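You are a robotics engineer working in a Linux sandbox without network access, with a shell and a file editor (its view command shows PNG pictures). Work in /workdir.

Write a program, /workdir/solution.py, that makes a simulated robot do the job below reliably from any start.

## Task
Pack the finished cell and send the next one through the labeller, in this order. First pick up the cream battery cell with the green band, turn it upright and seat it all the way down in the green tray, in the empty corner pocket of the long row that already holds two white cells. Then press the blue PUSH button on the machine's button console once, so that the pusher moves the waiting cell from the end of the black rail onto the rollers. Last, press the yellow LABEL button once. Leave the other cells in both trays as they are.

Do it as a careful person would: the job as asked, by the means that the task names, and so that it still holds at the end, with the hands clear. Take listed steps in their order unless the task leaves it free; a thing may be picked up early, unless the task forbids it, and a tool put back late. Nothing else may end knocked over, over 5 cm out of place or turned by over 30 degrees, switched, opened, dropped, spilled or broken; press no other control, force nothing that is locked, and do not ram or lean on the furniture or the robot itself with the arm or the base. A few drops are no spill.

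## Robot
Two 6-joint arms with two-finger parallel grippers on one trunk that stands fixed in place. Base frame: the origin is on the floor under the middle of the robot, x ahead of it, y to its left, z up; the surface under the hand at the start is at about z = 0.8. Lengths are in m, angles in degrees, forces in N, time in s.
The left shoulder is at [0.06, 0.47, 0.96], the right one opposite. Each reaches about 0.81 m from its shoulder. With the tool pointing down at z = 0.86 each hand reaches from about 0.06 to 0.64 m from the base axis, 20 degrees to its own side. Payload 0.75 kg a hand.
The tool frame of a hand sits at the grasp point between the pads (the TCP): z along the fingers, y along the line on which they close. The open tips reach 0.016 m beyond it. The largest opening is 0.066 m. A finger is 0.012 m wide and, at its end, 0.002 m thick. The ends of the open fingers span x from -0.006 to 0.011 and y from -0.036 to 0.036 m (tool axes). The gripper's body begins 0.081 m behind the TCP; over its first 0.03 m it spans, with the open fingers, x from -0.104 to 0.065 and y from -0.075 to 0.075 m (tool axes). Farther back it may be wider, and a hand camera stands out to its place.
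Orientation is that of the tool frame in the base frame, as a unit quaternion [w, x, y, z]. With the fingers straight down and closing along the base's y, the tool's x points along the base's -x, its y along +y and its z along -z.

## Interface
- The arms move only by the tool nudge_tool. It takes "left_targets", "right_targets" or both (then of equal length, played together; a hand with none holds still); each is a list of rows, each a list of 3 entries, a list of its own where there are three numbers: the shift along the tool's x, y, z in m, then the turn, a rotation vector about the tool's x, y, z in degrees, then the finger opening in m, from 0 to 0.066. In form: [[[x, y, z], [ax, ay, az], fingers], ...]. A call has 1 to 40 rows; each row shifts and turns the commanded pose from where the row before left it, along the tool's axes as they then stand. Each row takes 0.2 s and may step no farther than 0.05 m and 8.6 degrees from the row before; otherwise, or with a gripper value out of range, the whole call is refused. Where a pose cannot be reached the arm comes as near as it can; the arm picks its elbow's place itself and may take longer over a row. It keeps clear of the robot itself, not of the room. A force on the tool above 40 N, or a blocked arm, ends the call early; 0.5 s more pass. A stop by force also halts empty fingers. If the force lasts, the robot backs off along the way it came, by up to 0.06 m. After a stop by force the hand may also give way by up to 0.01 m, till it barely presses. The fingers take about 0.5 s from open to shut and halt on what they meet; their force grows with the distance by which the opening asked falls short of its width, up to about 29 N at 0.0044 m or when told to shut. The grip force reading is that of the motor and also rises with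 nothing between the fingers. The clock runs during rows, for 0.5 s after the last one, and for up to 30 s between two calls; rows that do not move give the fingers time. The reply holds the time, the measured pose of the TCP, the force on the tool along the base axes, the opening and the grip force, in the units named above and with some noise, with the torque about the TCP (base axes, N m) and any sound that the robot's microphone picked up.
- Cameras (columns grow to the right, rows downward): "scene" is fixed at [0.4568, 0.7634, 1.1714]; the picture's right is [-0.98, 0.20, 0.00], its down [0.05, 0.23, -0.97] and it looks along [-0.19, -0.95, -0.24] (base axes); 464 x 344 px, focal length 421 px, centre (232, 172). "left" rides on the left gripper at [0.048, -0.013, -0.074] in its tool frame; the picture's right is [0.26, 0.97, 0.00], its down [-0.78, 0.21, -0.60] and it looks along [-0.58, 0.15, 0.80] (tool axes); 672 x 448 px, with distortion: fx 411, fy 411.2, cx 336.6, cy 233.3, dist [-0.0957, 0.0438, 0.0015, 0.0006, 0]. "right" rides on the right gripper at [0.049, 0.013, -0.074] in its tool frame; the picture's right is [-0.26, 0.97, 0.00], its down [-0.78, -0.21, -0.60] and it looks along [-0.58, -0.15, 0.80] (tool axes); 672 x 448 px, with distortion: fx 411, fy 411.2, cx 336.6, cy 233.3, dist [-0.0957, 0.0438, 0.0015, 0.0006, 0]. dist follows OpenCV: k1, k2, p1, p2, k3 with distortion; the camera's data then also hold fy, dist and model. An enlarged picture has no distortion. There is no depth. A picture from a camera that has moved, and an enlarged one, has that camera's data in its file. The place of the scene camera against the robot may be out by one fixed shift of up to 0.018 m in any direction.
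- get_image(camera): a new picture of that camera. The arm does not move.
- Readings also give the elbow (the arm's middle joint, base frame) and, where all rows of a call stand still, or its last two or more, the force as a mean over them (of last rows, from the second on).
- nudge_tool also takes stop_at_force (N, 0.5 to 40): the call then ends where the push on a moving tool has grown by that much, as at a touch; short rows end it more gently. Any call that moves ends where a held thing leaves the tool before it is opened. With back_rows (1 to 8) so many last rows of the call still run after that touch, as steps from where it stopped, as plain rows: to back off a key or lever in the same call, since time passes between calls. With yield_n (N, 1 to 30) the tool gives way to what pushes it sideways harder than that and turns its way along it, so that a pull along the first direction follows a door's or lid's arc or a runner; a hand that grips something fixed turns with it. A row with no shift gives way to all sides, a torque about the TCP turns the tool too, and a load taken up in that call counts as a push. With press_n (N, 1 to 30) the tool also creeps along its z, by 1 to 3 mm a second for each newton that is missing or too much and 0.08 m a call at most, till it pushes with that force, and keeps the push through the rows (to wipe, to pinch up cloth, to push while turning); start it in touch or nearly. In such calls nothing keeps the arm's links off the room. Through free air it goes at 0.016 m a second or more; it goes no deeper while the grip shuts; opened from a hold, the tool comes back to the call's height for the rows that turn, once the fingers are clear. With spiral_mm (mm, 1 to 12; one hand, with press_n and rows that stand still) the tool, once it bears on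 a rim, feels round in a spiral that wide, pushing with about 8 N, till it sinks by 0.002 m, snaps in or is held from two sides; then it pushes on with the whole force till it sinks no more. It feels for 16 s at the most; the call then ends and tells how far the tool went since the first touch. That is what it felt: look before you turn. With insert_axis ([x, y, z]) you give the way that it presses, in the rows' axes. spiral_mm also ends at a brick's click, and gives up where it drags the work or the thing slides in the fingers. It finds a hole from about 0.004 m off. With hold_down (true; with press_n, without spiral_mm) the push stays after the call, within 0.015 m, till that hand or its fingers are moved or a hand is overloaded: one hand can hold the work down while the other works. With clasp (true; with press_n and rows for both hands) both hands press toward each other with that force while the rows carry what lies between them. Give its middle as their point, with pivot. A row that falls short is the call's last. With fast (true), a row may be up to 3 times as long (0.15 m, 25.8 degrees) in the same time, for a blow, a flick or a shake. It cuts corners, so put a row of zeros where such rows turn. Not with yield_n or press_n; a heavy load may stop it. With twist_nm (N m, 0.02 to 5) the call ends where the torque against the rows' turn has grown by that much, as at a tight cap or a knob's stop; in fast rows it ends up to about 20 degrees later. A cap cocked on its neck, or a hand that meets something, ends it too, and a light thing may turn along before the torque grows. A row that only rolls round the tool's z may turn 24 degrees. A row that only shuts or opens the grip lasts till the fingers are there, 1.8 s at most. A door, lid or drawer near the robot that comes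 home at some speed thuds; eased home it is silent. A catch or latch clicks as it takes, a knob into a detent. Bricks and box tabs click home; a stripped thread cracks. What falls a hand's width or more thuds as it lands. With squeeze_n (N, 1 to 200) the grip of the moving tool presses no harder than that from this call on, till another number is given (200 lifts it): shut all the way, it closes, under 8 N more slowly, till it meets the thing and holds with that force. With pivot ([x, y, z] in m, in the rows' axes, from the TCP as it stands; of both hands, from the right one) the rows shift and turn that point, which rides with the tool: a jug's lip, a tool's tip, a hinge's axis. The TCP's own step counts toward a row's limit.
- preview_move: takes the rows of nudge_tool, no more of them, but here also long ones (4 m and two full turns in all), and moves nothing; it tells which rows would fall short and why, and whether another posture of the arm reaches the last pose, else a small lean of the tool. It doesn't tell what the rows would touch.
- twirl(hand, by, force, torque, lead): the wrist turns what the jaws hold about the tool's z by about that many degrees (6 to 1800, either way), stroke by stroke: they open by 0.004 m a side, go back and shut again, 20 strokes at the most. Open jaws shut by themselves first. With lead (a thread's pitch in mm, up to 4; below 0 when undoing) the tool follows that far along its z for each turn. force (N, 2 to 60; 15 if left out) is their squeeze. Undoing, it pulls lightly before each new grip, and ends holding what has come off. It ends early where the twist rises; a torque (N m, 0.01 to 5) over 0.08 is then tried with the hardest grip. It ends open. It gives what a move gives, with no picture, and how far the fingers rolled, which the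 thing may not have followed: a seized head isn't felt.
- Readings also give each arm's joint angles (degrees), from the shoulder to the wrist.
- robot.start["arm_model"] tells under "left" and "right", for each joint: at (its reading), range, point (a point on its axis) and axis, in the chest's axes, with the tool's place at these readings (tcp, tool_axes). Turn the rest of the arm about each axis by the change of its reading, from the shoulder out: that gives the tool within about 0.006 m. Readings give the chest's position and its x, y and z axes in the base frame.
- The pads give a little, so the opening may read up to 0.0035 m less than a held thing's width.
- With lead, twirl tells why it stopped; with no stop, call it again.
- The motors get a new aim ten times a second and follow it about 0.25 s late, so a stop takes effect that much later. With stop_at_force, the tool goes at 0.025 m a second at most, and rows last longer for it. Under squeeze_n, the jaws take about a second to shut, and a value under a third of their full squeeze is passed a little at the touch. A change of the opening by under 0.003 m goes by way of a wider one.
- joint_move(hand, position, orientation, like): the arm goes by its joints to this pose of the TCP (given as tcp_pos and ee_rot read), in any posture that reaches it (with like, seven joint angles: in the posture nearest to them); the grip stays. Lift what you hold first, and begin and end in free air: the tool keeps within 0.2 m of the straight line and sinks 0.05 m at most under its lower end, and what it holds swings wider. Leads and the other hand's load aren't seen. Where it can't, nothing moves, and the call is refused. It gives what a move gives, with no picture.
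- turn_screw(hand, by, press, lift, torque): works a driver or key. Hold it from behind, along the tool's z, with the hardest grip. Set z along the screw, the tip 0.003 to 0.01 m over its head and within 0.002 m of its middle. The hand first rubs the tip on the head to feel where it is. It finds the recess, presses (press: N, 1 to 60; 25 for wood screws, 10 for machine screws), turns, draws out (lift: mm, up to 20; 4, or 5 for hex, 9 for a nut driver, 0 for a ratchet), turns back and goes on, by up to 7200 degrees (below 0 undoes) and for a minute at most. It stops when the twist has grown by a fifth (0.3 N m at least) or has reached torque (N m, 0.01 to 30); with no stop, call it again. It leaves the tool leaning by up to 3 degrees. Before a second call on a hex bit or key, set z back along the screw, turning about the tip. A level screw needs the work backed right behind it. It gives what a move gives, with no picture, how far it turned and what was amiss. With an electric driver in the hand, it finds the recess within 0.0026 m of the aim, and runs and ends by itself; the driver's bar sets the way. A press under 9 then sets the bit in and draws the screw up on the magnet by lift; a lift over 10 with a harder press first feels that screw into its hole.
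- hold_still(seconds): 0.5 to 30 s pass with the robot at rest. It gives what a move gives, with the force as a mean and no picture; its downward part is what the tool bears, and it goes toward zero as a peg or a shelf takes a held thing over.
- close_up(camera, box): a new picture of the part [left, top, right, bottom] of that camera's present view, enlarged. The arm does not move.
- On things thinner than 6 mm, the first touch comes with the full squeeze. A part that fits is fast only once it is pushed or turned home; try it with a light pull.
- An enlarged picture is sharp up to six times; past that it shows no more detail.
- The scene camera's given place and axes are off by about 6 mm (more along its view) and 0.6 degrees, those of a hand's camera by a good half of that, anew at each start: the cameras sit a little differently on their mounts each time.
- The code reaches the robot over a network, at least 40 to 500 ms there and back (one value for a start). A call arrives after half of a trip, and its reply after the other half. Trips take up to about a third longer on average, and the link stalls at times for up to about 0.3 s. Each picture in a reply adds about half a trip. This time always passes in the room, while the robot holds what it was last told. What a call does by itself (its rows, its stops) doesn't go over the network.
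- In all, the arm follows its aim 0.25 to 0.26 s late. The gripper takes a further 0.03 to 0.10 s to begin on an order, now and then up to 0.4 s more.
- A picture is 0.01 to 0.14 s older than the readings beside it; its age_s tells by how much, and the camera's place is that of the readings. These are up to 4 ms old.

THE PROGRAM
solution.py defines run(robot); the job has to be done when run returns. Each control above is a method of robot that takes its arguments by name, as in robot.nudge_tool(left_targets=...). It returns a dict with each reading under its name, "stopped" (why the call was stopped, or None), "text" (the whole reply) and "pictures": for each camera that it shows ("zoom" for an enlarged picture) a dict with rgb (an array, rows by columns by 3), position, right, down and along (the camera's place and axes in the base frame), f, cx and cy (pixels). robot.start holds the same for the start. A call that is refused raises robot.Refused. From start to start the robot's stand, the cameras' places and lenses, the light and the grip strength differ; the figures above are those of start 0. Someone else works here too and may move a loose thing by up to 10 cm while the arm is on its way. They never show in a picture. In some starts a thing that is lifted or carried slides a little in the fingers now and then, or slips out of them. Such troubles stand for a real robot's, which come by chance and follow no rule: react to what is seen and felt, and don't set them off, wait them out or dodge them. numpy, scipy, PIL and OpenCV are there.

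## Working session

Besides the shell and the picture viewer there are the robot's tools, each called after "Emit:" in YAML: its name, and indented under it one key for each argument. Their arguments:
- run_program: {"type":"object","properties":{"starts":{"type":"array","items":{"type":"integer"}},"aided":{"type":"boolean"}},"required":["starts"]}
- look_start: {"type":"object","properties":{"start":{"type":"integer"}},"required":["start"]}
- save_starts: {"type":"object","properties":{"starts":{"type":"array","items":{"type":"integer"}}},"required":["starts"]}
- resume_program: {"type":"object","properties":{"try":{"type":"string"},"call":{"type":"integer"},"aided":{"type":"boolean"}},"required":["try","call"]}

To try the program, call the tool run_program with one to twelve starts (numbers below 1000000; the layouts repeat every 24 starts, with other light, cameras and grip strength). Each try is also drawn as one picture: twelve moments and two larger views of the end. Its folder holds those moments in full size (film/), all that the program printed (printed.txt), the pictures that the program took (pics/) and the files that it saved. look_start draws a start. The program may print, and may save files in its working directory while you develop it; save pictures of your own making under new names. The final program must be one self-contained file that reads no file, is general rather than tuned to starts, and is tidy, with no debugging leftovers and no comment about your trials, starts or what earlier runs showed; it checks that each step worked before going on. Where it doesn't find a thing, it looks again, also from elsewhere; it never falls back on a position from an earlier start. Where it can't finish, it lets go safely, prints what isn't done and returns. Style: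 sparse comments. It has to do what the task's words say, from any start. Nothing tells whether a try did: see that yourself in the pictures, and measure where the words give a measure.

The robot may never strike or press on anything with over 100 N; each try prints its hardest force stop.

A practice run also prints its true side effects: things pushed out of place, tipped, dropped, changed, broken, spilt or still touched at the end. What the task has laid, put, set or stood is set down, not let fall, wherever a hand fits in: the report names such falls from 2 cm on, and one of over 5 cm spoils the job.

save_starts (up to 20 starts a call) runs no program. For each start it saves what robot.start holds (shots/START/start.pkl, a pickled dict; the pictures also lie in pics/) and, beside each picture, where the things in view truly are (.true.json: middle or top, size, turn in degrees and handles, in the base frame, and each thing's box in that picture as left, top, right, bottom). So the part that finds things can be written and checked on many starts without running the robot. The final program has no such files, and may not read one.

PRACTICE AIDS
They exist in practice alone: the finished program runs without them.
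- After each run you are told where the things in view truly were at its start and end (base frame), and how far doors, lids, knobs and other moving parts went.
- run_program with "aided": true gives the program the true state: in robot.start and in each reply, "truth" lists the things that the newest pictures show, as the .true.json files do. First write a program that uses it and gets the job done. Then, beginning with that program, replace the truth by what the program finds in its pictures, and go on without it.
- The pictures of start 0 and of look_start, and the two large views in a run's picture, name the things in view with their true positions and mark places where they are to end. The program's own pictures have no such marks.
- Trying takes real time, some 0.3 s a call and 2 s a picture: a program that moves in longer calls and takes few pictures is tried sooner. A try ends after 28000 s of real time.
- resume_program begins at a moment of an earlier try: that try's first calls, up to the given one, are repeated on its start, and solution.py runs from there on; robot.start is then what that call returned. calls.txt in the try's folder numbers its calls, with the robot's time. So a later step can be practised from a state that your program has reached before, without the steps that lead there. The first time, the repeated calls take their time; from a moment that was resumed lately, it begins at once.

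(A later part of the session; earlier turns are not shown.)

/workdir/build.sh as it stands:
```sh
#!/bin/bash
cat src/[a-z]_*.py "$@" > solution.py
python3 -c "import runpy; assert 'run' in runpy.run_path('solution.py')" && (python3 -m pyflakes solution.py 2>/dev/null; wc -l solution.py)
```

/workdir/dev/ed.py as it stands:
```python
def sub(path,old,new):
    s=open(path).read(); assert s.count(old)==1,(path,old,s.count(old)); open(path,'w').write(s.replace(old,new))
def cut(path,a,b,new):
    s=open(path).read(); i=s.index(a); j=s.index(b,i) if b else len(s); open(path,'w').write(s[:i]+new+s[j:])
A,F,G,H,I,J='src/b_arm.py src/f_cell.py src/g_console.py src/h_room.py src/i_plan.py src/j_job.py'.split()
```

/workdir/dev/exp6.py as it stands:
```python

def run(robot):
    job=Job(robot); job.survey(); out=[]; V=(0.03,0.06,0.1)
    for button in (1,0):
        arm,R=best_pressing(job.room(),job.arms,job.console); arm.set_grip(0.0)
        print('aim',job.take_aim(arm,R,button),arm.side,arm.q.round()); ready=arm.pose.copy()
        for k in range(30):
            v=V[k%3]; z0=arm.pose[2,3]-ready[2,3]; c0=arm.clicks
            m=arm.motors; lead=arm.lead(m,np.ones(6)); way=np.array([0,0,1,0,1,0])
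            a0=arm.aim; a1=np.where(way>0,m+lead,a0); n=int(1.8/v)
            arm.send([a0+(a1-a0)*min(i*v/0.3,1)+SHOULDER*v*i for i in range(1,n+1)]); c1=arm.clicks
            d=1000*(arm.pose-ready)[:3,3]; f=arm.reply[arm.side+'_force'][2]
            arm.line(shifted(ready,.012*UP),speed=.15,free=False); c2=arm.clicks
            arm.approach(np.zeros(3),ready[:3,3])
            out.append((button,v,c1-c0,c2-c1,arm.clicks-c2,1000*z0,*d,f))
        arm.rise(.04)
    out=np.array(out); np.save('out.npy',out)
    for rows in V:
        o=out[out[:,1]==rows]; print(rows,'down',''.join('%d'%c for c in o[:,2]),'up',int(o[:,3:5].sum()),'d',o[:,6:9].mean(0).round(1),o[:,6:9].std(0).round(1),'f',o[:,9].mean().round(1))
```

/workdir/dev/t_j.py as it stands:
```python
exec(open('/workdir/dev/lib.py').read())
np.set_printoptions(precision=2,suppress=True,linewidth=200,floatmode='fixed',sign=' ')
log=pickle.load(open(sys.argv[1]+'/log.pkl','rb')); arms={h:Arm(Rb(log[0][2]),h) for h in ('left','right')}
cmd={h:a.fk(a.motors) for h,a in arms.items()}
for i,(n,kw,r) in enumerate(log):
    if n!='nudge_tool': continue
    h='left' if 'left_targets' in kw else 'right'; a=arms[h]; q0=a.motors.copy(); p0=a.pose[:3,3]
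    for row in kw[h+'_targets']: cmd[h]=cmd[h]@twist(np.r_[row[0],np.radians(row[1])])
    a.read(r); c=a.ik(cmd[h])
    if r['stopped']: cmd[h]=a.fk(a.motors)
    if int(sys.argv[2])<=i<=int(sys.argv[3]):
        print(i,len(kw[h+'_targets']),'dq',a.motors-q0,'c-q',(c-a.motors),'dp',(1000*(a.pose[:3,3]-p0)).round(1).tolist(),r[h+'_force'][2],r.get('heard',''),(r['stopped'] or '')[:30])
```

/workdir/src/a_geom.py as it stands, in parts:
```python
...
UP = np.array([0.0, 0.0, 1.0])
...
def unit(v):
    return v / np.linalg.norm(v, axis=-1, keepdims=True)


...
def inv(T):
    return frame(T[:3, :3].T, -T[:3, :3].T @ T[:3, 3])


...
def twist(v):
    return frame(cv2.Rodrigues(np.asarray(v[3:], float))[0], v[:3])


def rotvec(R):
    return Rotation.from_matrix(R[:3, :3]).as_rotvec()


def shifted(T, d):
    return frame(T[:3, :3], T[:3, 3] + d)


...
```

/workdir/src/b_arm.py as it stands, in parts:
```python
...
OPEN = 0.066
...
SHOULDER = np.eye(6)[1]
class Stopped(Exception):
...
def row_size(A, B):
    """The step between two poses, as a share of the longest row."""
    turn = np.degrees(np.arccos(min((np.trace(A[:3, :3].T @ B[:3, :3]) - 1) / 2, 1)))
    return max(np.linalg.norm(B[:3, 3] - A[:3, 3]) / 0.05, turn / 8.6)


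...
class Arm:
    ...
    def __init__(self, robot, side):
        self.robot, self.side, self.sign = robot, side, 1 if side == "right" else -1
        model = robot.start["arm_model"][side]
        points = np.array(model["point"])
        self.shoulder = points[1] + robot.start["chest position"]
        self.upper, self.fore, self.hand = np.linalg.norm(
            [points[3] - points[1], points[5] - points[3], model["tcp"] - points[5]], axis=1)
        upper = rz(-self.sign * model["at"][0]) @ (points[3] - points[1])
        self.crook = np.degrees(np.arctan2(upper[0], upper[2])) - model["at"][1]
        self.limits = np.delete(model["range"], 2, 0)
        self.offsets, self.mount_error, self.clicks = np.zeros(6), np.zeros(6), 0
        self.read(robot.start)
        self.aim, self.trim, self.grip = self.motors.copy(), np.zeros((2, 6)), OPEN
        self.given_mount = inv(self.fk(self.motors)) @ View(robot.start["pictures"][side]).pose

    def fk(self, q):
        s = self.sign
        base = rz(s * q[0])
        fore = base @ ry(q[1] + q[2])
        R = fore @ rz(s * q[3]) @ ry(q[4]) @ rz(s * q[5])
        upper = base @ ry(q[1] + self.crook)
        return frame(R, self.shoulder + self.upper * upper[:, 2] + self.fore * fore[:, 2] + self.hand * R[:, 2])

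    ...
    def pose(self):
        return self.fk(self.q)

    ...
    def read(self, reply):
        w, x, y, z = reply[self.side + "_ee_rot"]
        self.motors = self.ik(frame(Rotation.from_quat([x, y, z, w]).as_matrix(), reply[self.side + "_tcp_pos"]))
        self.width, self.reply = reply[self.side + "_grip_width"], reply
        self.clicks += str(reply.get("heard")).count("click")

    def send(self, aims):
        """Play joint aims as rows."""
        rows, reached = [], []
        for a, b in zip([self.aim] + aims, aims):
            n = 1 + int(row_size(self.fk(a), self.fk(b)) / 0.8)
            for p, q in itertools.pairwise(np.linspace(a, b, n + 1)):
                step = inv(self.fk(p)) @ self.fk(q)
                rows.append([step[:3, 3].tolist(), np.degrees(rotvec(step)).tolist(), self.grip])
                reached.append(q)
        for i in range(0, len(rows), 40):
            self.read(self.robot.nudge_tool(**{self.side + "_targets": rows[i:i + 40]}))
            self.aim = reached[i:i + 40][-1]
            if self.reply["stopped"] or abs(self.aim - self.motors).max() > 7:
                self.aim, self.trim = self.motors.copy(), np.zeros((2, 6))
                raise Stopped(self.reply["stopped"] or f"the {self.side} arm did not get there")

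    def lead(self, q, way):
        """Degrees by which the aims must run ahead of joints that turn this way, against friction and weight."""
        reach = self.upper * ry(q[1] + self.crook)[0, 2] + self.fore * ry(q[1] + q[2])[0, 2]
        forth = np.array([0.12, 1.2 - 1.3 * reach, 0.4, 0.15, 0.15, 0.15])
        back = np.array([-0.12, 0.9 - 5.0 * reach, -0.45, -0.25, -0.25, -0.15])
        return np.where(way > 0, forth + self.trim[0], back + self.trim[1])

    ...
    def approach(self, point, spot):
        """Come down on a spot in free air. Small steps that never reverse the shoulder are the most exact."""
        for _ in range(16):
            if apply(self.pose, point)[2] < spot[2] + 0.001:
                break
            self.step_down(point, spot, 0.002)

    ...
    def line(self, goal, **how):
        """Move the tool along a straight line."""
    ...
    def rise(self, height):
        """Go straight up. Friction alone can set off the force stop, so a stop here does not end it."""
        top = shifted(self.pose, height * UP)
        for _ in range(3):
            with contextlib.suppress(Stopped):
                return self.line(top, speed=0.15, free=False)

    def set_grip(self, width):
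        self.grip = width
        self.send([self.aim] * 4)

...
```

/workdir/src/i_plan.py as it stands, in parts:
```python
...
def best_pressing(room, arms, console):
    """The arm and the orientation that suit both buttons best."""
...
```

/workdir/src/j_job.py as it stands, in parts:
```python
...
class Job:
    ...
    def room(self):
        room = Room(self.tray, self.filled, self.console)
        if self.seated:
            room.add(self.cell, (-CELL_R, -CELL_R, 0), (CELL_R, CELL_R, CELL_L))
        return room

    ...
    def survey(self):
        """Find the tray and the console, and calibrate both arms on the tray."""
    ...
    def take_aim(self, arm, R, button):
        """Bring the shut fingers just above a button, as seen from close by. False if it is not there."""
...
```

Emit:
run_program:
  starts: [2]
  aided: true

```text
start 2: the program ran to its end; ended at 213 s after 42 calls; force stops 0; side effects: none; picture: runs/017_start2/film.png
truly, at the start (base frame, m): labelled cell middle [0.38, 0.095, 0.811], turned 0.0 degrees; green finished tray pocket two top [0.371, -0.033, 0.803], turned -180.0 degrees; blue push button middle [0.517, -0.069, 0.857], slid to -0.0 (shut 0.0, open 0.003); yellow label button middle [0.517, -0.109, 0.857], slid to -0.0 (shut 0.0, open 0.003); stock cell middle [0.371, -0.147, 0.838], turned -90.0 degrees; red emergency stop middle [0.517, -0.242, 0.877], slid to 0.0 (shut 0.0, open 0.006); stock cell middle [0.409, -0.147, 0.838], turned -90.0 degrees; stock cell middle [0.371, -0.109, 0.838], turned -90.0 degrees; black reset button middle [0.517, -0.189, 0.857], slid to -0.0 (shut 0.0, open 0.003); green cycle button middle [0.517, -0.149, 0.857], slid to -0.0 (shut 0.0, open 0.003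); green finished tray middle [0.39, -0.09, 0.813], turned -180.0 degrees; red main switch middle [0.571, -0.242, 0.862], turned to 90.0 degrees (shut 0.0, open 90.0); white feed button middle [0.517, -0.029, 0.857], slid to -0.0 (shut 0.0, open 0.003); new cell middle [0.519, 0.091, 0.838], turned -99.0 degrees; new cell middle [0.519, 0.129, 0.838], turned 94.0 degrees; new cell middle [0.519, 0.053, 0.838], turned -61.0 degrees
truly, at the end (base frame, m): labelled cell middle [0.38, 0.095, 0.811], turned 0.0 degrees; green finished tray pocket two top [0.371, -0.033, 0.803], turned -180.0 degrees; blue push button middle [0.517, -0.069, 0.857], slid to -0.0 (shut 0.0, open 0.003); yellow label button middle [0.517, -0.109, 0.857], slid to -0.0 (shut 0.0, open 0.003); stock cell middle [0.409, -0.147, 0.838], turned -90.0 degrees; stock cell middle [0.371, -0.147, 0.838], turned -90.0 degrees; stock cell middle [0.371, -0.109, 0.838], turned -90.0 degrees; green finished tray middle [0.39, -0.09, 0.813], turned -180.0 degrees; green cycle button middle [0.517, -0.149, 0.857], slid to -0.0 (shut 0.0, open 0.003); black reset button middle [0.517, -0.189, 0.857], slid to -0.0 (shut 0.0, open 0.003); red emergency stop middle [0.517, -0.242, 0.877], slid to 0.0 (shut 0.0, open 0.006); white feed button middle [0.517, -0.029, 0.857], slid to -0.0 (shut 0.0, open 0.003); red main switch middle [0.571, -0.242, 0.862], turned to 90.0 degrees (shut 0.0, open 90.0); new cell middle [0.519, 0.053, 0.838], turned -61.0 degrees; purple returned cell middle [0.557, 0.053, 0.838], turned -20.0 degrees; new cell middle [0.519, 0.091, 0.838], turned -99.0 degrees
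truly, parts that move: blue push button slides from 0 (shut) to 3 (open) mm: -0 at the start, -0 to -0 on the way, -0 at the end; yellow label button slides from 0 (shut) to 3 (open) mm: -0 at the start, -0 to -0 on the way, -0 at the end; red emergency stop slides from 0 (shut) to 6 (open) mm: 0 at the start, 0 to 0 on the way, 0 at the end; black reset button slides from 0 (shut) to 3 (open) mm: -0 at the start, -0 to -0 on the way, -0 at the end; green cycle button slides from 0 (shut) to 3 (open) mm: -0 at the start, -0 to -0 on the way, -0 at the end; red main switch turns from 0 (shut) to 90 (open) degrees: 90 at the start, 90 to 90 on the way, 90 at the end; white feed button slides from 0 (shut) to 3 (open) mm: -0 at the start, -0 to -0 on the way, -0 at the end
1 4e-05 got 0.000004
1 0.00014 got 0.000100
1 0.00026 got 0.000305
1 0.00044 got 0.000403
1 0.0007 got 0.000697
5 0.014 got 0.012291
5 0.034 got 0.029478
5 0.064 got 0.058340
5 0.14 got 0.138030
5 0.26 got 0.263640
width: 0.066
right_grip_force: 0.0
right_joint angles: [45.0, 20.9, 0.0, 90.4, -0.1, 60.0, 0.0]
right_elbow: [0.1749, -0.355, 1.2191]
right joints allow a turn about the tool's z of: [170.0, -170.0]
chest position: [-0.0001, -0.0, 0.96]
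chest axes: [[1.0, 0.0, 0.0], [0.0, 1.0, 0.0], [0.0, 0.0, 1.0]]
```

```bash
cd /workdir && python3 - <<'E'
exec(open('dev/ed.py').read())
cut(A,'    def send(self','    def lead(self','''    def rest(self):
        """Take the measured pose for the commanded one, as the robot does after a stop."""
        self.aim, self.command, self.trim = self.motors.copy(), self.fk(self.motors), np.zeros((2, 6))

    def row_to(self, aim):
        """The next row. The robot rounds rows, so what is lost is carried over."""
        step = inv(self.command) @ self.fk(aim)
        shift, turn = step[:3, 3].round(4), np.degrees(rotvec(step)).round(2)
        self.aim, self.command = aim, self.command @ twist(np.r_[shift, np.radians(turn)])
        return [shift.tolist(), turn.tolist(), self.grip]

    def send(self, aims):
        """Play joint aims as rows."""
        aims = [q for a, b in zip([self.aim] + aims, aims)
                for q in np.linspace(a, b, 2 + int(row_size(self.fk(a), self.fk(b)) / 0.8))[1:]]
        for i in range(0, len(aims), 40):
            rows = [self.row_to(aim) for aim in aims[i:i + 40]]
            self.read(self.robot.nudge_tool(**{self.side + "_targets": rows}))
            if self.reply["stopped"] or abs(self.aim - self.motors).max() > 7:
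                self.rest()
                raise Stopped(self.reply["stopped"] or f"the {self.side} arm did not get there")

''')
sub(A,'''        self.aim, self.trim, self.grip = self.motors.copy(), np.zeros((2, 6)), OPEN
''','''        self.rest()
        self.grip = OPEN
''')
sub('dev/t_j.py',"twist(np.r_[row[0],np.radians(row[1])])","twist(np.r_[np.round(row[0],4),np.radians(np.round(row[1],2))])")
E
python3 dev/t_j.py runs/013_start2 141 149;  python3 dev/t_j.py runs/013_start1 38 50; ./build.sh dev/exp6.py
```

```text
142 4 dq [ 0.05  0.10  0.09 -0.02 -0.20  0.05] c-q [ 0.23  0.47  0.46 -0.17 -0.38  0.31] dp [-0.2, 0.4, -1.4] 5.8  
143 4 dq [ 0.11  0.19  0.01 -0.13 -0.06  0.16] c-q [ 0.19  0.39  0.66 -0.03 -0.67  0.14] dp [-0.5, 0.5, -1.9] 5.7  
144 4 dq [ 0.08  0.08  0.32  0.06 -0.55  0.05] c-q [ 0.13  0.46  0.45 -0.09 -0.40  0.08] dp [-0.5, 0.9, -2.2] 5.9  
145 4 dq [ 0.03  0.26 -0.06 -0.10 -0.06  0.07] c-q [-0.17  0.34  0.68  0.01 -0.68  0.01] dp [0.1, 0.1, -2.2] 5.5  
146 4 dq [-0.02  0.13  0.01  0.01 -0.14 -0.03] c-q [-0.17  0.37  0.78 -0.01 -0.80  0.03] dp [0.3, -0.0, -1.2] 5.9  
147 4 dq [-0.02  0.10  0.39  0.01 -0.50 -0.03] c-q [-0.15  0.37  0.59 -0.02 -0.62  0.06] dp [-0.2, -0.4, -2.9] 4.6  
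148 10 dq [-0.09  0.59  0.17  0.04  0.33 -0.17] c-q [-0.09  1.78  0.53 -0.07  0.04  0.20] dp [-1.7, -2.3, -7.5] 16.0 click, click 
149 14 dq [ 0.03 -2.54 -3.16 -0.08  6.06  0.15] c-q [-0.11 -2.16 -0.56 -0.09  0.27  0.22] dp [-2.0, -1.2, 38.5] -8.3  
38 4 dq [-0.03  0.15  0.53 -0.38 -0.68  0.30] c-q [-0.09 -0.04  0.38  0.16 -0.21 -0.24] dp [-1.4, -0.4, -4.6] 2.4  
39 5 dq [-0.02  0.01  0.27 -0.26 -0.04  0.21] c-q [-0.18  0.14  0.26  0.11 -0.25 -0.00] dp [-0.1, -1.0, -1.3] 2.6  
40 5 dq [-0.20  0.02 -0.06  0.12 -0.01 -0.16] c-q [-0.17  0.35  0.33 -0.33 -0.31  0.55] dp [1.6, -0.9, -0.1] 3.9  
41 4 dq [-0.04  0.23  0.03 -0.48  0.07  0.67] c-q [-0.19  0.36  0.32 -0.15 -0.46  0.28] dp [0.8, -0.3, -1.4] 2.8  
42 4 dq [-0.12  0.13  0.13 -0.27 -0.33  0.26] c-q [-0.07  0.44  0.23 -0.20 -0.16  0.45] dp [0.4, -0.1, -1.8] 4.6  
43 4 dq [-0.02  0.20 -0.04 -0.18 -0.04  0.23] c-q [-0.06  0.45  0.33 -0.31 -0.20  0.60] dp [0.2, 0.2, -1.4] 4.5  
44 4 dq [ 0.04  0.26  0.05 -0.39  0.10  0.45] c-q [-0.09  0.39  0.35 -0.23 -0.36  0.55] dp [-0.0, -0.2, -2.0] 4.4  
45 4 dq [-0.05  0.12  0.14 -0.37 -0.12  0.58] c-q [ 0.04  0.48  0.31 -0.23 -0.30  0.45] dp [0.2, -0.3, -1.5] 3.8  
46 5 dq [ 0.05  0.31  0.05 -1.02  0.07  1.54] c-q [-0.04  0.34  0.41  0.33 -0.51 -0.41] dp [0.4, 0.6, -1.4] 4.7  
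47 5 dq [ 0.01  0.04  0.03 -0.32 -0.02  0.59] c-q [ 0.01  0.55  0.64 -0.46 -0.43  0.67] dp [0.1, 0.3, 0.0] 4.7  
48 6 dq [-0.00  0.02  0.09 -0.66 -0.06  0.89] c-q [ 0.03  0.78  0.67 -0.44 -0.42  0.78] dp [0.3, 0.5, 0.4] 6.8  
49 8 dq [ 0.03  0.07  0.42 -1.79 -0.07  2.06] c-q [ 0.00  0.92  0.56  0.23 -0.46  0.21] dp [0.3, 0.4, -0.1] 8.7  
50 9 dq [ 0.01  0.22  0.13 -1.58  0.00  1.64] c-q [ 0.02  1.00  0.86 -0.25 -0.54  0.97] dp [0.8, 1.1, -0.1] 9.3  
1364 solution.py
```

Emit:
run_program:
  starts: [2,0]
  aided: true

```text
start 2: the program ran to its end; ended at 1127 s after 436 calls; force stops 0; side effects: none; picture: runs/018_start2/film.png
truly, at the start (base frame, m): labelled cell middle [0.38, 0.095, 0.811], turned 0.0 degrees; green finished tray pocket two top [0.371, -0.033, 0.803], turned -180.0 degrees; blue push button middle [0.517, -0.069, 0.857], slid to -0.0 (shut 0.0, open 0.003); yellow label button middle [0.517, -0.109, 0.857], slid to -0.0 (shut 0.0, open 0.003); stock cell middle [0.371, -0.147, 0.838], turned -90.0 degrees; red emergency stop middle [0.517, -0.242, 0.877], slid to 0.0 (shut 0.0, open 0.006); stock cell middle [0.409, -0.147, 0.838], turned -90.0 degrees; stock cell middle [0.371, -0.109, 0.838], turned -90.0 degrees; black reset button middle [0.517, -0.189, 0.857], slid to -0.0 (shut 0.0, open 0.003); green cycle button middle [0.517, -0.149, 0.857], slid to -0.0 (shut 0.0, open 0.003); green finished tray middle [0.39, -0.09, 0.813], turned -180.0 degrees; red main switch middle [0.571, -0.242, 0.862], turned to 90.0 degrees (shut 0.0, open 90.0); white feed button middle [0.517, -0.029, 0.857], slid to -0.0 (shut 0.0, open 0.003); new cell middle [0.519, 0.091, 0.838], turned -99.0 degrees; new cell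 middle [0.519, 0.129, 0.838], turned 94.0 degrees; new cell middle [0.519, 0.053, 0.838], turned -61.0 degrees
truly, at the end (base frame, m): labelled cell middle [0.38, 0.095, 0.811], turned 0.0 degrees; green finished tray pocket two top [0.371, -0.033, 0.803], turned -180.0 degrees; blue push button middle [0.517, -0.069, 0.857], slid to -0.0 (shut 0.0, open 0.003); yellow label button middle [0.517, -0.109, 0.857], slid to -0.0 (shut 0.0, open 0.003); white feed button middle [0.517, -0.029, 0.857], slid to -0.0 (shut 0.0, open 0.003); green cycle button middle [0.517, -0.149, 0.857], slid to -0.0 (shut 0.0, open 0.003); black reset button middle [0.517, -0.189, 0.857], slid to -0.0 (shut 0.0, open 0.003); new cell middle [0.519, 0.053, 0.838], turned -61.0 degrees; purple returned cell middle [0.557, 0.053, 0.838], turned -20.0 degrees; stock cell middle [0.409, -0.147, 0.838], turned -90.0 degrees; green finished tray middle [0.39, -0.09, 0.813], turned -180.0 degrees; stock cell middle [0.371, -0.109, 0.838], turned -90.0 degrees; new cell middle [0.519, 0.091, 0.838], turned -99.0 degrees; red emergency stop middle [0.517, -0.242, 0.877], slid to 0.0 (shut 0.0, open 0.006); blue returned cell middle [0.557, 0.091, 0.838], turned -70.0 degrees; stock cell middle [0.371, -0.147, 0.838], turned -90.0 degrees
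truly, parts that move: blue push button slides from 0 (shut) to 3 (open) mm: -0 at the start, -0 to 3 on the way, -0 at the end; yellow label button slides from 0 (shut) to 3 (open) mm: -0 at the start, -0 to 3 on the way, -0 at the end; red emergency stop slides from 0 (shut) to 6 (open) mm: 0 at the start, 0 to 0 on the way, 0 at the end; black reset button slides from 0 (shut) to 3 (open) mm: -0 at the start, -0 to -0 on the way, -0 at the end; green cycle button slides from 0 (shut) to 3 (open) mm: -0 at the start, -0 to -0 on the way, -0 at the end; red main switch turns from 0 (shut) to 90 (open) degrees: 90 at the start, 90 to 90 on the way, 90 at the end; white feed button slides from 0 (shut) to 3 (open) mm: -0 at the start, -0 to -0 on the way, -0 at the end
aim True right [38. 37. 70.  1. 52. -3.]
aim True right [41. 43. 61. -0. 56.  1.]
0.03 down 11111111111211212111 up 0 d [-1.1 -0.7 -5.5] [0.7 0.4 0.5] f 13.5
0.06 down 11211111112012111121 up 0 d [-1.  -1.  -5.4] [0.9 0.5 1. ] f 12.4
0.1 down 11111101111111211012 up 0 d [-1.  -0.8 -5.1] [0.6 0.6 1. ] f 10.7

start 0: the program crashed; ended at 132 s after 36 calls; force stops 1, the hardest at 40 N; side effects: label key is still touched; picture: runs/018_start0/film.png
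truly, at the start (base frame, m): labelled cell middle [0.38, 0.195, 0.811], turned 0.0 degrees; green finished tray pocket two top [0.371, 0.067, 0.803], turned 180.0 degrees; blue push button middle [0.517, 0.031, 0.857], slid to -0.0 (shut 0.0, open 0.003); yellow label button middle [0.517, -0.009, 0.857], slid to -0.0 (shut 0.0, open 0.003); stock cell middle [0.371, -0.047, 0.838], turned -90.0 degrees; stock cell middle [0.371, -0.009, 0.838], turned -90.0 degrees; stock cell middle [0.409, -0.047, 0.838], turned -90.0 degrees; green finished tray middle [0.39, 0.01, 0.813], turned 180.0 degrees; red emergency stop middle [0.517, -0.142, 0.877], slid to 0.0 (shut 0.0, open 0.006); black reset button middle [0.517, -0.089, 0.857], slid to -0.0 (shut 0.0, open 0.003); green cycle button middle [0.517, -0.049, 0.857], slid to -0.0 (shut 0.0, open 0.003); white feed button middle [0.517, 0.071, 0.857], slid to -0.0 (shut 0.0, open 0.003); new cell middle [0.519, 0.153, 0.838], turned -61.0 degrees; new cell middle [0.519, 0.191, 0.838], turned -99.0 degrees; red main switch middle [0.571, -0.142, 0.862], turned to 90.0 degrees (shut 0.0, open 90.0); new cell middle [0.519, 0.229, 0.838], turned 94.0 degrees
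truly, at the end (base frame, m): labelled cell middle [0.38, 0.195, 0.811], turned 0.0 degrees; green finished tray pocket two top [0.371, 0.067, 0.803], turned 180.0 degrees; blue push button middle [0.517, 0.031, 0.857], slid to -0.0 (shut 0.0, open 0.003); yellow label button middle [0.517, -0.009, 0.857], slid to 0.0 (shut 0.0, open 0.003); green cycle button middle [0.517, -0.049, 0.857], slid to -0.0 (shut 0.0, open 0.003); white feed button middle [0.517, 0.071, 0.857], slid to -0.0 (shut 0.0, open 0.003); black reset button middle [0.517, -0.089, 0.857], slid to -0.0 (shut 0.0, open 0.003); stock cell middle [0.409, -0.047, 0.838], turned -90.0 degrees; red emergency stop middle [0.517, -0.142, 0.877], slid to 0.0 (shut 0.0, open 0.006); green finished tray middle [0.39, 0.01, 0.813], turned 180.0 degrees; stock cell middle [0.371, -0.009, 0.838], turned -90.0 degrees; new cell middle [0.519, 0.153, 0.838], turned -61.0 degrees; purple returned cell middle [0.557, 0.153, 0.838], turned -20.0 degrees; stock cell middle [0.371, -0.047, 0.838], turned -90.0 degrees; new cell middle [0.519, 0.191, 0.838], turned -99.0 degrees; blue returned cell middle [0.557, 0.191, 0.838], turned -70.0 degrees
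truly, parts that move: blue push button slides from 0 (shut) to 3 (open) mm: -0 at the start, -0 to -0 on the way, -0 at the end; yellow label button slides from 0 (shut) to 3 (open) mm: -0 at the start, -0 to -0 on the way, 0 at the end; red emergency stop slides from 0 (shut) to 6 (open) mm: 0 at the start, 0 to 0 on the way, 0 at the end; black reset button slides from 0 (shut) to 3 (open) mm: -0 at the start, -0 to -0 on the way, -0 at the end; green cycle button slides from 0 (shut) to 3 (open) mm: -0 at the start, -0 to -0 on the way, -0 at the end; white feed button slides from 0 (shut) to 3 (open) mm: -0 at the start, -0 to -0 on the way, -0 at the end; red main switch turns from 0 (shut) to 90 (open) degrees: 90 at the start, 90 to 90 on the way, 90 at the end; red tester probe slides from 0 (shut) to 13 (open) mm: 0 at the start, 0 to 0 on the way, 0 at the end
aim True left [ 44.  44.  63.  15.  40. -25.]
Traceback (most recent call last):
  File "solution.py", line 1356, in run
    arm.send([a0+(a1-a0)*min(i*v/0.3,1)+SHOULDER*v*i for i in range(1,n+1)]); c1=arm.clicks
    ~~~~~~~~^^^^^^^^^^^^^^^^^^^^^^^^^^^^^^^^^^^^^^^^^^^^^^^^^^^^^^^^^^^^^^^^
  File "solution.py", line 196, in send
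    raise Stopped(self.reply["stopped"] or f"the {self.side} arm did not get there")
<run_path>.Stopped: stopped in row 27 (left hand): the force on the tool passed its limit at 40 N (the readings are from after the stop); the commanded pose is now the measured one
```

```bash
cd /workdir && cat > dev/exp6.py <<'E'

def run(robot):
    job=Job(robot); job.survey(); out=[]
    arm,R=best_pressing(job.room(),job.arms,job.console); arm.set_grip(0.0)
    job.take_aim(arm,R,0); ready=arm.pose.copy(); o=unit((ready[:3,3]-arm.shoulder)*[1,1,0]); S=[]
    for k in range(20):
        m=arm.motors; a0=arm.aim; a1=np.where([0,0,1,0,1,0],m+arm.lead(m,np.ones(6)),a0); first=None; s=''; rec=[]
        try:
          for i in range(1,40):
            c=arm.clicks; arm.send([a0+(a1-a0)*min(i/3,1)+SHOULDER*0.09*i]); c=arm.clicks-c
            d=(arm.pose-ready)[:3,3]; rec.append((c,1000*d@o,1000*d[2],*(arm.aim-arm.motors)[[1,2,4]],*arm.reply[arm.side+'_force']))
            if c and first is None: first=i
            if first: s+=str(c)
            if first and i>=first+11: break
        except Stopped: s+='S'
        S.append('%s:%s'%(first,s)); out.append(np.array(rec))
        arm.rise(.014); arm.approach(np.zeros(3),ready[:3,3])
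    arm.rise(.04); print(' '.join(S)); import pickle; pickle.dump(out,open('out.pkl','wb'))
E
./build.sh dev/exp6.py
```

```text
1363 solution.py
```

Emit:
run_program:
  starts: [2,0]
  aided: true

```text
start 2: the program crashed; ended at 618 s after 559 calls; force stops 1, the hardest at 40 N; side effects: none; picture: runs/019_start2/film.png
truly, at the start (base frame, m): labelled cell middle [0.38, 0.095, 0.811], turned 0.0 degrees; green finished tray pocket two top [0.371, -0.033, 0.803], turned -180.0 degrees; blue push button middle [0.517, -0.069, 0.857], slid to -0.0 (shut 0.0, open 0.003); yellow label button middle [0.517, -0.109, 0.857], slid to -0.0 (shut 0.0, open 0.003); stock cell middle [0.371, -0.147, 0.838], turned -90.0 degrees; red emergency stop middle [0.517, -0.242, 0.877], slid to 0.0 (shut 0.0, open 0.006); stock cell middle [0.409, -0.147, 0.838], turned -90.0 degrees; stock cell middle [0.371, -0.109, 0.838], turned -90.0 degrees; black reset button middle [0.517, -0.189, 0.857], slid to -0.0 (shut 0.0, open 0.003); green cycle button middle [0.517, -0.149, 0.857], slid to -0.0 (shut 0.0, open 0.003); green finished tray middle [0.39, -0.09, 0.813], turned -180.0 degrees; red main switch middle [0.571, -0.242, 0.862], turned to 90.0 degrees (shut 0.0, open 90.0); white feed button middle [0.517, -0.029, 0.857], slid to -0.0 (shut 0.0, open 0.003); new cell middle [0.519, 0.091, 0.838], turned -99.0 degrees; new cell middle [0.519, 0.129, 0.838], turned 94.0 degrees; new cell middle [0.519, 0.053, 0.838], turned -61.0 degrees
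truly, at the end (base frame, m): labelled cell middle [0.38, 0.095, 0.811], turned 0.0 degrees; green finished tray pocket two top [0.371, -0.033, 0.803], turned -180.0 degrees; blue push button middle [0.517, -0.069, 0.857], slid to -0.0 (shut 0.0, open 0.003); yellow label button middle [0.517, -0.109, 0.857], slid to -0.0 (shut 0.0, open 0.003); white feed button middle [0.517, -0.029, 0.857], slid to -0.0 (shut 0.0, open 0.003); green cycle button middle [0.517, -0.149, 0.857], slid to -0.0 (shut 0.0, open 0.003); new cell middle [0.519, 0.053, 0.838], turned -61.0 degrees; purple returned cell middle [0.557, 0.053, 0.838], turned -20.0 degrees; stock cell middle [0.409, -0.147, 0.838], turned -90.0 degrees; green finished tray middle [0.39, -0.09, 0.813], turned -180.0 degrees; stock cell middle [0.371, -0.109, 0.838], turned -90.0 degrees; new cell middle [0.519, 0.091, 0.838], turned -99.0 degrees; blue returned cell middle [0.557, 0.091, 0.838], turned -70.0 degrees; stock cell middle [0.371, -0.147, 0.838], turned -90.0 degrees; red emergency stop middle [0.517, -0.242, 0.877], slid to 0.0 (shut 0.0, open 0.006); red main switch middle [0.571, -0.242, 0.862], turned to 90.0 degrees (shut 0.0, open 90.0)
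truly, parts that move: blue push button slides from 0 (shut) to 3 (open) mm: -0 at the start, -0 to 3 on the way, -0 at the end; yellow label button slides from 0 (shut) to 3 (open) mm: -0 at the start, -0 to -0 on the way, -0 at the end; red emergency stop slides from 0 (shut) to 6 (open) mm: 0 at the start, 0 to 0 on the way, 0 at the end; black reset button slides from 0 (shut) to 3 (open) mm: -0 at the start, -0 to -0 on the way, -0 at the end; green cycle button slides from 0 (shut) to 3 (open) mm: -0 at the start, -0 to -0 on the way, -0 at the end; red main switch turns from 0 (shut) to 90 (open) degrees: 90 at the start, 90 to 90 on the way, 90 at the end; white feed button slides from 0 (shut) to 3 (open) mm: -0 at the start, -0 to -0 on the way, -0 at the end
Traceback (most recent call last):
  File "solution.py", line 1362, in run
    arm.rise(.014); arm.approach(np.zeros(3),ready[:3,3])
                    ~~~~~~~~~~~~^^^^^^^^^^^^^^^^^^^^^^^^^
  File "solution.py", line 256, in approach
    self.step_down(point, spot, 0.002)
    ~~~~~~~~~~~~~~^^^^^^^^^^^^^^^^^^^^
  File "solution.py", line 248, in step_down
    self.follow([self.nudged(np.r_[aside, -drop], point) + push * SHOULDER], speed=0.08, free=not push)
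    ~~~~~~~~~~~^^^^^^^^^^^^^^^^^^^^^^^^^^^^^^^^^^^^^^^^^^^^^^^^^^^^^^^^^^^^^^^^^^^^^^^^^^^^^^^^^^^^^^^^
  File "solution.py", line 220, in follow
    self.send(aims)
    ~~~~~~~~~^^^^^^
  File "solution.py", line 196, in send
    raise Stopped(self.reply["stopped"] or f"the {self.side} arm did not get there")
<run_path>.Stopped: stopped in row 5 (right hand): the force on the tool passed its limit at 40 N (the readings are from after the stop); the commanded pose is now the measured one

start 0: the program ran to its end; ended at 964 s after 770 calls; force stops 0; side effects: none; picture: runs/019_start0/film.png
truly, at the start (base frame, m): labelled cell middle [0.38, 0.195, 0.811], turned 0.0 degrees; green finished tray pocket two top [0.371, 0.067, 0.803], turned 180.0 degrees; blue push button middle [0.517, 0.031, 0.857], slid to -0.0 (shut 0.0, open 0.003); yellow label button middle [0.517, -0.009, 0.857], slid to -0.0 (shut 0.0, open 0.003); stock cell middle [0.371, -0.047, 0.838], turned -90.0 degrees; stock cell middle [0.371, -0.009, 0.838], turned -90.0 degrees; stock cell middle [0.409, -0.047, 0.838], turned -90.0 degrees; green finished tray middle [0.39, 0.01, 0.813], turned 180.0 degrees; red emergency stop middle [0.517, -0.142, 0.877], slid to 0.0 (shut 0.0, open 0.006); black reset button middle [0.517, -0.089, 0.857], slid to -0.0 (shut 0.0, open 0.003); green cycle button middle [0.517, -0.049, 0.857], slid to -0.0 (shut 0.0, open 0.003); white feed button middle [0.517, 0.071, 0.857], slid to -0.0 (shut 0.0, open 0.003); new cell middle [0.519, 0.153, 0.838], turned -61.0 degrees; new cell middle [0.519, 0.191, 0.838], turned -99.0 degrees; red main switch middle [0.571, -0.142, 0.862], turned to 90.0 degrees (shut 0.0, open 90.0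); new cell middle [0.519, 0.229, 0.838], turned 94.0 degrees
truly, at the end (base frame, m): labelled cell middle [0.38, 0.195, 0.811], turned 0.0 degrees; green finished tray pocket two top [0.371, 0.067, 0.803], turned 180.0 degrees; blue push button middle [0.517, 0.031, 0.857], slid to -0.0 (shut 0.0, open 0.003); yellow label button middle [0.517, -0.009, 0.857], slid to -0.0 (shut 0.0, open 0.003); white feed button middle [0.517, 0.071, 0.857], slid to -0.0 (shut 0.0, open 0.003); new cell middle [0.519, 0.153, 0.838], turned -61.0 degrees; green finished tray middle [0.39, 0.01, 0.813], turned 180.0 degrees; stock cell middle [0.371, -0.009, 0.838], turned -90.0 degrees; new cell middle [0.519, 0.191, 0.838], turned -99.0 degrees; purple returned cell middle [0.557, 0.153, 0.838], turned -20.0 degrees; stock cell middle [0.409, -0.047, 0.838], turned -90.0 degrees; green cycle button middle [0.517, -0.049, 0.857], slid to -0.0 (shut 0.0, open 0.003); stock cell middle [0.371, -0.047, 0.838], turned -90.0 degrees; blue returned cell middle [0.557, 0.191, 0.838], turned -70.0 degrees; new cell middle [0.519, 0.229, 0.838], turned 94.0 degrees; black infeed tray middle [0.538, 0.21, 0.813], turned -90.0 degrees
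truly, parts that move: blue push button slides from 0 (shut) to 3 (open) mm: -0 at the start, -0 to 3 on the way, -0 at the end; yellow label button slides from 0 (shut) to 3 (open) mm: -0 at the start, -0 to -0 on the way, -0 at the end; red emergency stop slides from 0 (shut) to 6 (open) mm: 0 at the start, 0 to 0 on the way, 0 at the end; black reset button slides from 0 (shut) to 3 (open) mm: -0 at the start, -0 to -0 on the way, -0 at the end; green cycle button slides from 0 (shut) to 3 (open) mm: -0 at the start, -0 to -0 on the way, -0 at the end; white feed button slides from 0 (shut) to 3 (open) mm: -0 at the start, -0 to -0 on the way, -0 at the end; red main switch turns from 0 (shut) to 90 (open) degrees: 90 at the start, 90 to 90 on the way, 90 at the end; red tester probe slides from 0 (shut) to 13 (open) mm: 0 at the start, 0 to 0 on the way, 0 at the end
7:100000000000 10:100000000000 10:100000000000 12:100000000000 None: None: None: None: None: None: None: None: None: None: None: None: None: None: None: None:
```

```bash
cd /workdir && python3 - <<'E'
import pickle,numpy as np
np.set_printoptions(precision=2,suppress=True,linewidth=200,floatmode='fixed',sign=' ')
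o=pickle.load(open('runs/019_start0/out.pkl','rb'))
print(o[1]); print(o[3][::2]); print(o[4][::3]); print(o[8][::6])
E
```

```text
[[  0.00  -1.09  -2.68   0.30  -0.06  -0.30 -15.50  14.70  -0.10]
 [  0.00  -1.58  -4.30   0.16   0.29  -0.57 -14.70  14.20   0.80]
 [  0.00  -1.51  -4.40   0.22   0.38  -0.32 -10.80   9.70   2.10]
 [  0.00  -1.44  -4.50   0.29   0.39  -0.32  -2.00   1.40   3.90]
 [  0.00  -1.52  -4.70   0.38   0.36  -0.28  -1.90   1.60   4.70]
 [  0.00  -1.73  -5.20   0.47   0.25  -0.18   0.50   0.80   6.40]
 [  0.00  -1.66  -5.50   0.52   0.26  -0.15  -0.60   0.10   4.80]
 [  0.00  -1.31  -5.56   0.61   0.16   0.10   4.50  -4.60   7.60]
 [  0.00  -1.97  -6.39   0.63   0.25  -0.21  -8.20   8.00   2.30]
 [  1.00  -1.90  -6.49   0.70   0.27  -0.21  -4.60   5.20   3.90]
 [  0.00  -1.90  -6.69   0.78   0.26  -0.18   1.00   0.70   6.60]
 [  0.00  -1.70  -7.19   0.79   0.30  -0.14   2.60  -0.60   7.30]
 [  0.00  -1.98  -7.99   0.87   0.15   0.01   2.20  -0.30   8.90]
 [  0.00  -1.98  -8.19   0.94   0.14   0.04  -5.90   6.00   6.40]
 [  0.00  -1.98  -8.19   1.03   0.14   0.04  -5.00   4.30   8.50]
 [  0.00  -1.84  -8.29   1.09   0.18   0.03   3.80  -2.70  10.80]
 [  0.00  -1.98  -8.29   1.20   0.13   0.05 -15.30  13.50   6.70]
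 [  0.00  -1.85  -8.36   1.21   0.33  -0.17  -4.00   4.10  10.70]
 [  0.00  -1.86  -8.37   1.31   0.30  -0.14  -4.50   4.60  10.80]
 [  0.00  -1.64  -8.38   1.37   0.34  -0.13   3.80  -2.40  13.80]
 [  0.00  -1.48  -8.49   1.47   0.25   0.08   2.10  -0.30  14.90]]
[[  0.00  -3.96  -1.27   0.27  -0.04  -0.19  -7.40   7.00   1.30]
 [  0.00  -5.49  -4.41   0.39  -0.14   0.30  -4.10   4.20   2.40]
 [  0.00  -6.17  -6.63   0.35  -0.04   0.03  -2.70   2.50   3.30]
 [  0.00  -6.49  -7.33   0.49  -0.08  -0.00  -9.00   8.70   2.70]
 [  0.00  -6.49  -7.73   0.64  -0.10   0.05   0.60  -0.20   5.90]
 [  0.00  -6.28  -8.53   0.73  -0.10   0.16   2.40  -0.80   8.20]
 [  0.00  -8.60 -11.54   0.86  -0.43  -0.05 -16.10  13.20   3.60]
 [  0.00  -8.48 -11.63   0.95  -0.27  -0.24 -13.20  10.10   6.90]
 [  0.00  -8.41 -11.73   1.11  -0.25  -0.24 -14.10  11.00   6.40]
 [  0.00  -8.34 -11.84   1.27  -0.23  -0.23  -9.50   8.80   9.90]
 [  0.00  -8.36 -11.83   1.40  -0.11  -0.42 -20.80  16.90   7.30]
 [  0.00  -8.08 -11.93   1.52  -0.02  -0.45  -3.30   3.00  12.80]]
[[  0.00  -9.94   1.19  -1.78  -0.12  -0.37  -5.50   3.60  -7.80]
 [  0.00  -9.50   2.22  -1.38   0.32  -0.11  14.00 -14.40  -2.10]
 [  0.00  -9.71   2.12  -1.08   0.24  -0.07   4.60  -4.10  -1.60]
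 [  0.00  -9.71   2.02  -0.82   0.23  -0.06   8.30  -8.10  -1.00]
 [  0.00  -9.59   1.30  -0.63   0.22   0.01  11.50  -9.90   2.80]
 [  0.00 -10.92   0.54  -0.34   0.21  -0.36   6.20  -5.20   2.80]
 [  0.00 -11.04  -0.36  -0.06  -0.02  -0.04  -1.10   1.40   1.80]
 [  0.00 -11.39  -0.84   0.24  -0.15   0.05   6.20  -4.90   4.30]
 [  0.00 -11.52  -1.63   0.37  -0.01  -0.16  -2.00   0.80   2.70]
 [  0.00 -11.61  -2.55   0.60  -0.14   0.03  -4.00   2.20   3.00]
 [  0.00 -12.30  -6.42   0.61  -0.38   0.30   1.90  -1.10   4.10]
 [  0.00 -13.42  -9.84   0.47  -0.06  -0.35  -5.40   5.70   2.80]
 [  0.00 -12.64 -10.60   0.62  -0.08  -0.03   0.70  -1.20   4.80]]
[[  0.00 -28.34  -1.24  -1.88  -0.26   0.02  -1.30   0.70  -7.90]
 [  0.00 -28.83  -0.20  -1.27   0.29  -0.44   2.10  -1.80  -3.00]
 [  0.00 -28.44   0.57  -0.61   0.18  -0.20   6.40  -5.00   1.10]
 [  0.00 -28.25   0.78  -0.17   0.44  -0.49   1.80   0.60   2.70]
 [  0.00 -29.21  -1.39   0.29   0.20  -0.39  -1.20   1.40   4.70]
 [  0.00 -29.92  -7.53   0.16   0.35  -0.54  -7.60   8.10   0.60]
 [  0.00 -29.60 -11.05   0.42   0.13   0.02   0.50  -1.20   4.80]]
```

```bash
cd /workdir && cat > dev/exp6.py <<'E'

def run(robot):
    job=Job(robot); job.survey(); out=[]
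    arm,R=best_pressing(job.room(),job.arms,job.console); arm.set_grip(0.0)
    job.take_aim(arm,R,0); ready=arm.pose.copy(); o=unit((ready[:3,3]-arm.shoulder)*[1,1,0]); S=[]
    for k in range(24):
        m=arm.motors; a0=arm.aim; a1=np.where([0,0,1,0,1,0],m+arm.lead(m,np.ones(6)),a0); first=None; s=''; rec=[]
        try:
          for i in range(1,30):
            c=arm.clicks; arm.send([a0+(a1-a0)*min(i/3,1)+SHOULDER*0.09*i]); c=arm.clicks-c
            d=(arm.pose-ready)[:3,3]; rec.append((c,1000*d@o,1000*d[2],*(arm.aim-arm.motors)[[1,2,4]],*arm.reply[arm.side+'_force']))
            if c and first is None: first=i
            if first: s+=str(c)
            if first and i>=first+9: break
        except Stopped: s+='S'
        S.append('%s:%s'%(first,s)); out.append(np.array(rec))
        for _ in range(3):
            try: arm.rise(.03); arm.line(shifted(ready,.014*UP),speed=.2); arm.approach(np.zeros(3),ready[:3,3]); break
            except Stopped: S.append('stop')
    arm.rise(.04); print(' '.join(S)); import pickle; pickle.dump(out,open('out.pkl','wb'))
E
./build.sh dev/exp6.py
```

```text
1365 solution.py
```

Emit:
run_program:
  starts: [2,0]
  aided: true

```text
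start 2: the program ran to its end; ended at 769 s after 622 calls; force stops 0; side effects: none; picture: runs/020_start2/film.png
truly, at the start (base frame, m): labelled cell middle [0.38, 0.095, 0.811], turned 0.0 degrees; green finished tray pocket two top [0.371, -0.033, 0.803], turned -180.0 degrees; blue push button middle [0.517, -0.069, 0.857], slid to -0.0 (shut 0.0, open 0.003); yellow label button middle [0.517, -0.109, 0.857], slid to -0.0 (shut 0.0, open 0.003); stock cell middle [0.371, -0.147, 0.838], turned -90.0 degrees; red emergency stop middle [0.517, -0.242, 0.877], slid to 0.0 (shut 0.0, open 0.006); stock cell middle [0.409, -0.147, 0.838], turned -90.0 degrees; stock cell middle [0.371, -0.109, 0.838], turned -90.0 degrees; black reset button middle [0.517, -0.189, 0.857], slid to -0.0 (shut 0.0, open 0.003); green cycle button middle [0.517, -0.149, 0.857], slid to -0.0 (shut 0.0, open 0.003); green finished tray middle [0.39, -0.09, 0.813], turned -180.0 degrees; red main switch middle [0.571, -0.242, 0.862], turned to 90.0 degrees (shut 0.0, open 90.0); white feed button middle [0.517, -0.029, 0.857], slid to -0.0 (shut 0.0, open 0.003); new cell middle [0.519, 0.091, 0.838], turned -99.0 degrees; new cell middle [0.519, 0.129, 0.838], turned 94.0 degrees; new cell middle [0.519, 0.053, 0.838], turned -61.0 degrees
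truly, at the end (base frame, m): labelled cell middle [0.38, 0.095, 0.811], turned 0.0 degrees; green finished tray pocket two top [0.371, -0.033, 0.803], turned -180.0 degrees; blue push button middle [0.517, -0.069, 0.857], slid to -0.0 (shut 0.0, open 0.003); yellow label button middle [0.517, -0.109, 0.857], slid to -0.0 (shut 0.0, open 0.003); white feed button middle [0.517, -0.029, 0.857], slid to -0.0 (shut 0.0, open 0.003); green cycle button middle [0.517, -0.149, 0.857], slid to -0.0 (shut 0.0, open 0.003); black reset button middle [0.517, -0.189, 0.857], slid to -0.0 (shut 0.0, open 0.003); new cell middle [0.519, 0.053, 0.838], turned -61.0 degrees; purple returned cell middle [0.557, 0.053, 0.838], turned -20.0 degrees; stock cell middle [0.409, -0.147, 0.838], turned -90.0 degrees; green finished tray middle [0.39, -0.09, 0.813], turned -180.0 degrees; stock cell middle [0.371, -0.109, 0.838], turned -90.0 degrees; red emergency stop middle [0.517, -0.242, 0.877], slid to 0.0 (shut 0.0, open 0.006); new cell middle [0.519, 0.091, 0.838], turned -99.0 degrees; stock cell middle [0.371, -0.147, 0.838], turned -90.0 degrees; blue returned cell middle [0.557, 0.091, 0.838], turned -70.0 degrees
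truly, parts that move: blue push button slides from 0 (shut) to 3 (open) mm: -0 at the start, -0 to 3 on the way, -0 at the end; yellow label button slides from 0 (shut) to 3 (open) mm: -0 at the start, -0 to -0 on the way, -0 at the end; red emergency stop slides from 0 (shut) to 6 (open) mm: 0 at the start, 0 to 0 on the way, 0 at the end; black reset button slides from 0 (shut) to 3 (open) mm: -0 at the start, -0 to -0 on the way, -0 at the end; green cycle button slides from 0 (shut) to 3 (open) mm: -0 at the start, -0 to -0 on the way, -0 at the end; red main switch turns from 0 (shut) to 90 (open) degrees: 90 at the start, 90 to 90 on the way, 90 at the end; white feed button slides from 0 (shut) to 3 (open) mm: -0 at the start, -0 to -0 on the way, -0 at the end
9:1000000000 2:1100000000 7:1100000000 7:1000000000 5:1000000000 7:1000000000 5:1000000000 5:1000000000 10:1000000000 6:1000000000 None: 8:1000000000 6:1000000000 6:1000000000 4:1000000000 2:3000000000 7:1000000000 2:1000000000 9:1000000000 8:1000000000 3:2100000000 6:2000000000 4:1000100000 8:1000000000

start 0: the program ran to its end; ended at 1003 s after 671 calls; force stops 1, the hardest at 40 N; side effects: none; picture: runs/020_start0/film.png
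truly, at the start (base frame, m): labelled cell middle [0.38, 0.195, 0.811], turned 0.0 degrees; green finished tray pocket two top [0.371, 0.067, 0.803], turned 180.0 degrees; blue push button middle [0.517, 0.031, 0.857], slid to -0.0 (shut 0.0, open 0.003); yellow label button middle [0.517, -0.009, 0.857], slid to -0.0 (shut 0.0, open 0.003); stock cell middle [0.371, -0.047, 0.838], turned -90.0 degrees; stock cell middle [0.371, -0.009, 0.838], turned -90.0 degrees; stock cell middle [0.409, -0.047, 0.838], turned -90.0 degrees; green finished tray middle [0.39, 0.01, 0.813], turned 180.0 degrees; red emergency stop middle [0.517, -0.142, 0.877], slid to 0.0 (shut 0.0, open 0.006); black reset button middle [0.517, -0.089, 0.857], slid to -0.0 (shut 0.0, open 0.003); green cycle button middle [0.517, -0.049, 0.857], slid to -0.0 (shut 0.0, open 0.003); white feed button middle [0.517, 0.071, 0.857], slid to -0.0 (shut 0.0, open 0.003); new cell middle [0.519, 0.153, 0.838], turned -61.0 degrees; new cell middle [0.519, 0.191, 0.838], turned -99.0 degrees; red main switch middle [0.571, -0.142, 0.862], turned to 90.0 degrees (shut 0.0, open 90.0); new cell middle [0.519, 0.229, 0.838], turned 94.0 degrees
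truly, at the end (base frame, m): labelled cell middle [0.38, 0.195, 0.811], turned 0.0 degrees; green finished tray pocket two top [0.371, 0.067, 0.803], turned 180.0 degrees; blue push button middle [0.517, 0.031, 0.857], slid to -0.0 (shut 0.0, open 0.003); yellow label button middle [0.517, -0.009, 0.857], slid to -0.0 (shut 0.0, open 0.003); white feed button middle [0.517, 0.071, 0.857], slid to -0.0 (shut 0.0, open 0.003); green cycle button middle [0.517, -0.049, 0.857], slid to -0.0 (shut 0.0, open 0.003); black reset button middle [0.517, -0.089, 0.857], slid to -0.0 (shut 0.0, open 0.003); new cell middle [0.519, 0.153, 0.838], turned -61.0 degrees; purple returned cell middle [0.557, 0.153, 0.838], turned -20.0 degrees; stock cell middle [0.409, -0.047, 0.838], turned -90.0 degrees; green finished tray middle [0.39, 0.01, 0.813], turned 180.0 degrees; stock cell middle [0.371, -0.009, 0.838], turned -90.0 degrees; new cell middle [0.519, 0.191, 0.838], turned -99.0 degrees; blue returned cell middle [0.557, 0.191, 0.838], turned -70.0 degrees; stock cell middle [0.371, -0.047, 0.838], turned -90.0 degrees; red main switch middle [0.571, -0.142, 0.862], turned to 90.0 degrees (shut 0.0, open 90.0)
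truly, parts that move: blue push button slides from 0 (shut) to 3 (open) mm: -0 at the start, -0 to 3 on the way, -0 at the end; yellow label button slides from 0 (shut) to 3 (open) mm: -0 at the start, -0 to -0 on the way, -0 at the end; red emergency stop slides from 0 (shut) to 6 (open) mm: 0 at the start, 0 to 0 on the way, 0 at the end; black reset button slides from 0 (shut) to 3 (open) mm: -0 at the start, -0 to -0 on the way, -0 at the end; green cycle button slides from 0 (shut) to 3 (open) mm: -0 at the start, -0 to -0 on the way, -0 at the end; white feed button slides from 0 (shut) to 3 (open) mm: -0 at the start, -0 to -0 on the way, -0 at the end; red main switch turns from 0 (shut) to 90 (open) degrees: 90 at the start, 90 to 90 on the way, 90 at the end; red tester probe slides from 0 (shut) to 13 (open) mm: 0 at the start, 0 to 0 on the way, 0 at the end
11:1000000000 7:1000000000 11:1000000000 8:1000000000 6:1000000000 9:1000000000 8:1000000000 10:1000000000 6:1000000000 10:1000000000 9:1000000000 8:1000000000 9:1000000000 9:1000000000 8:1000000000 10:1000000000 9:1000000000 7:1000000000 8:1000000000 9:1000000000 10:2000000000 7:1000000000 9:1000000000 None:S
```

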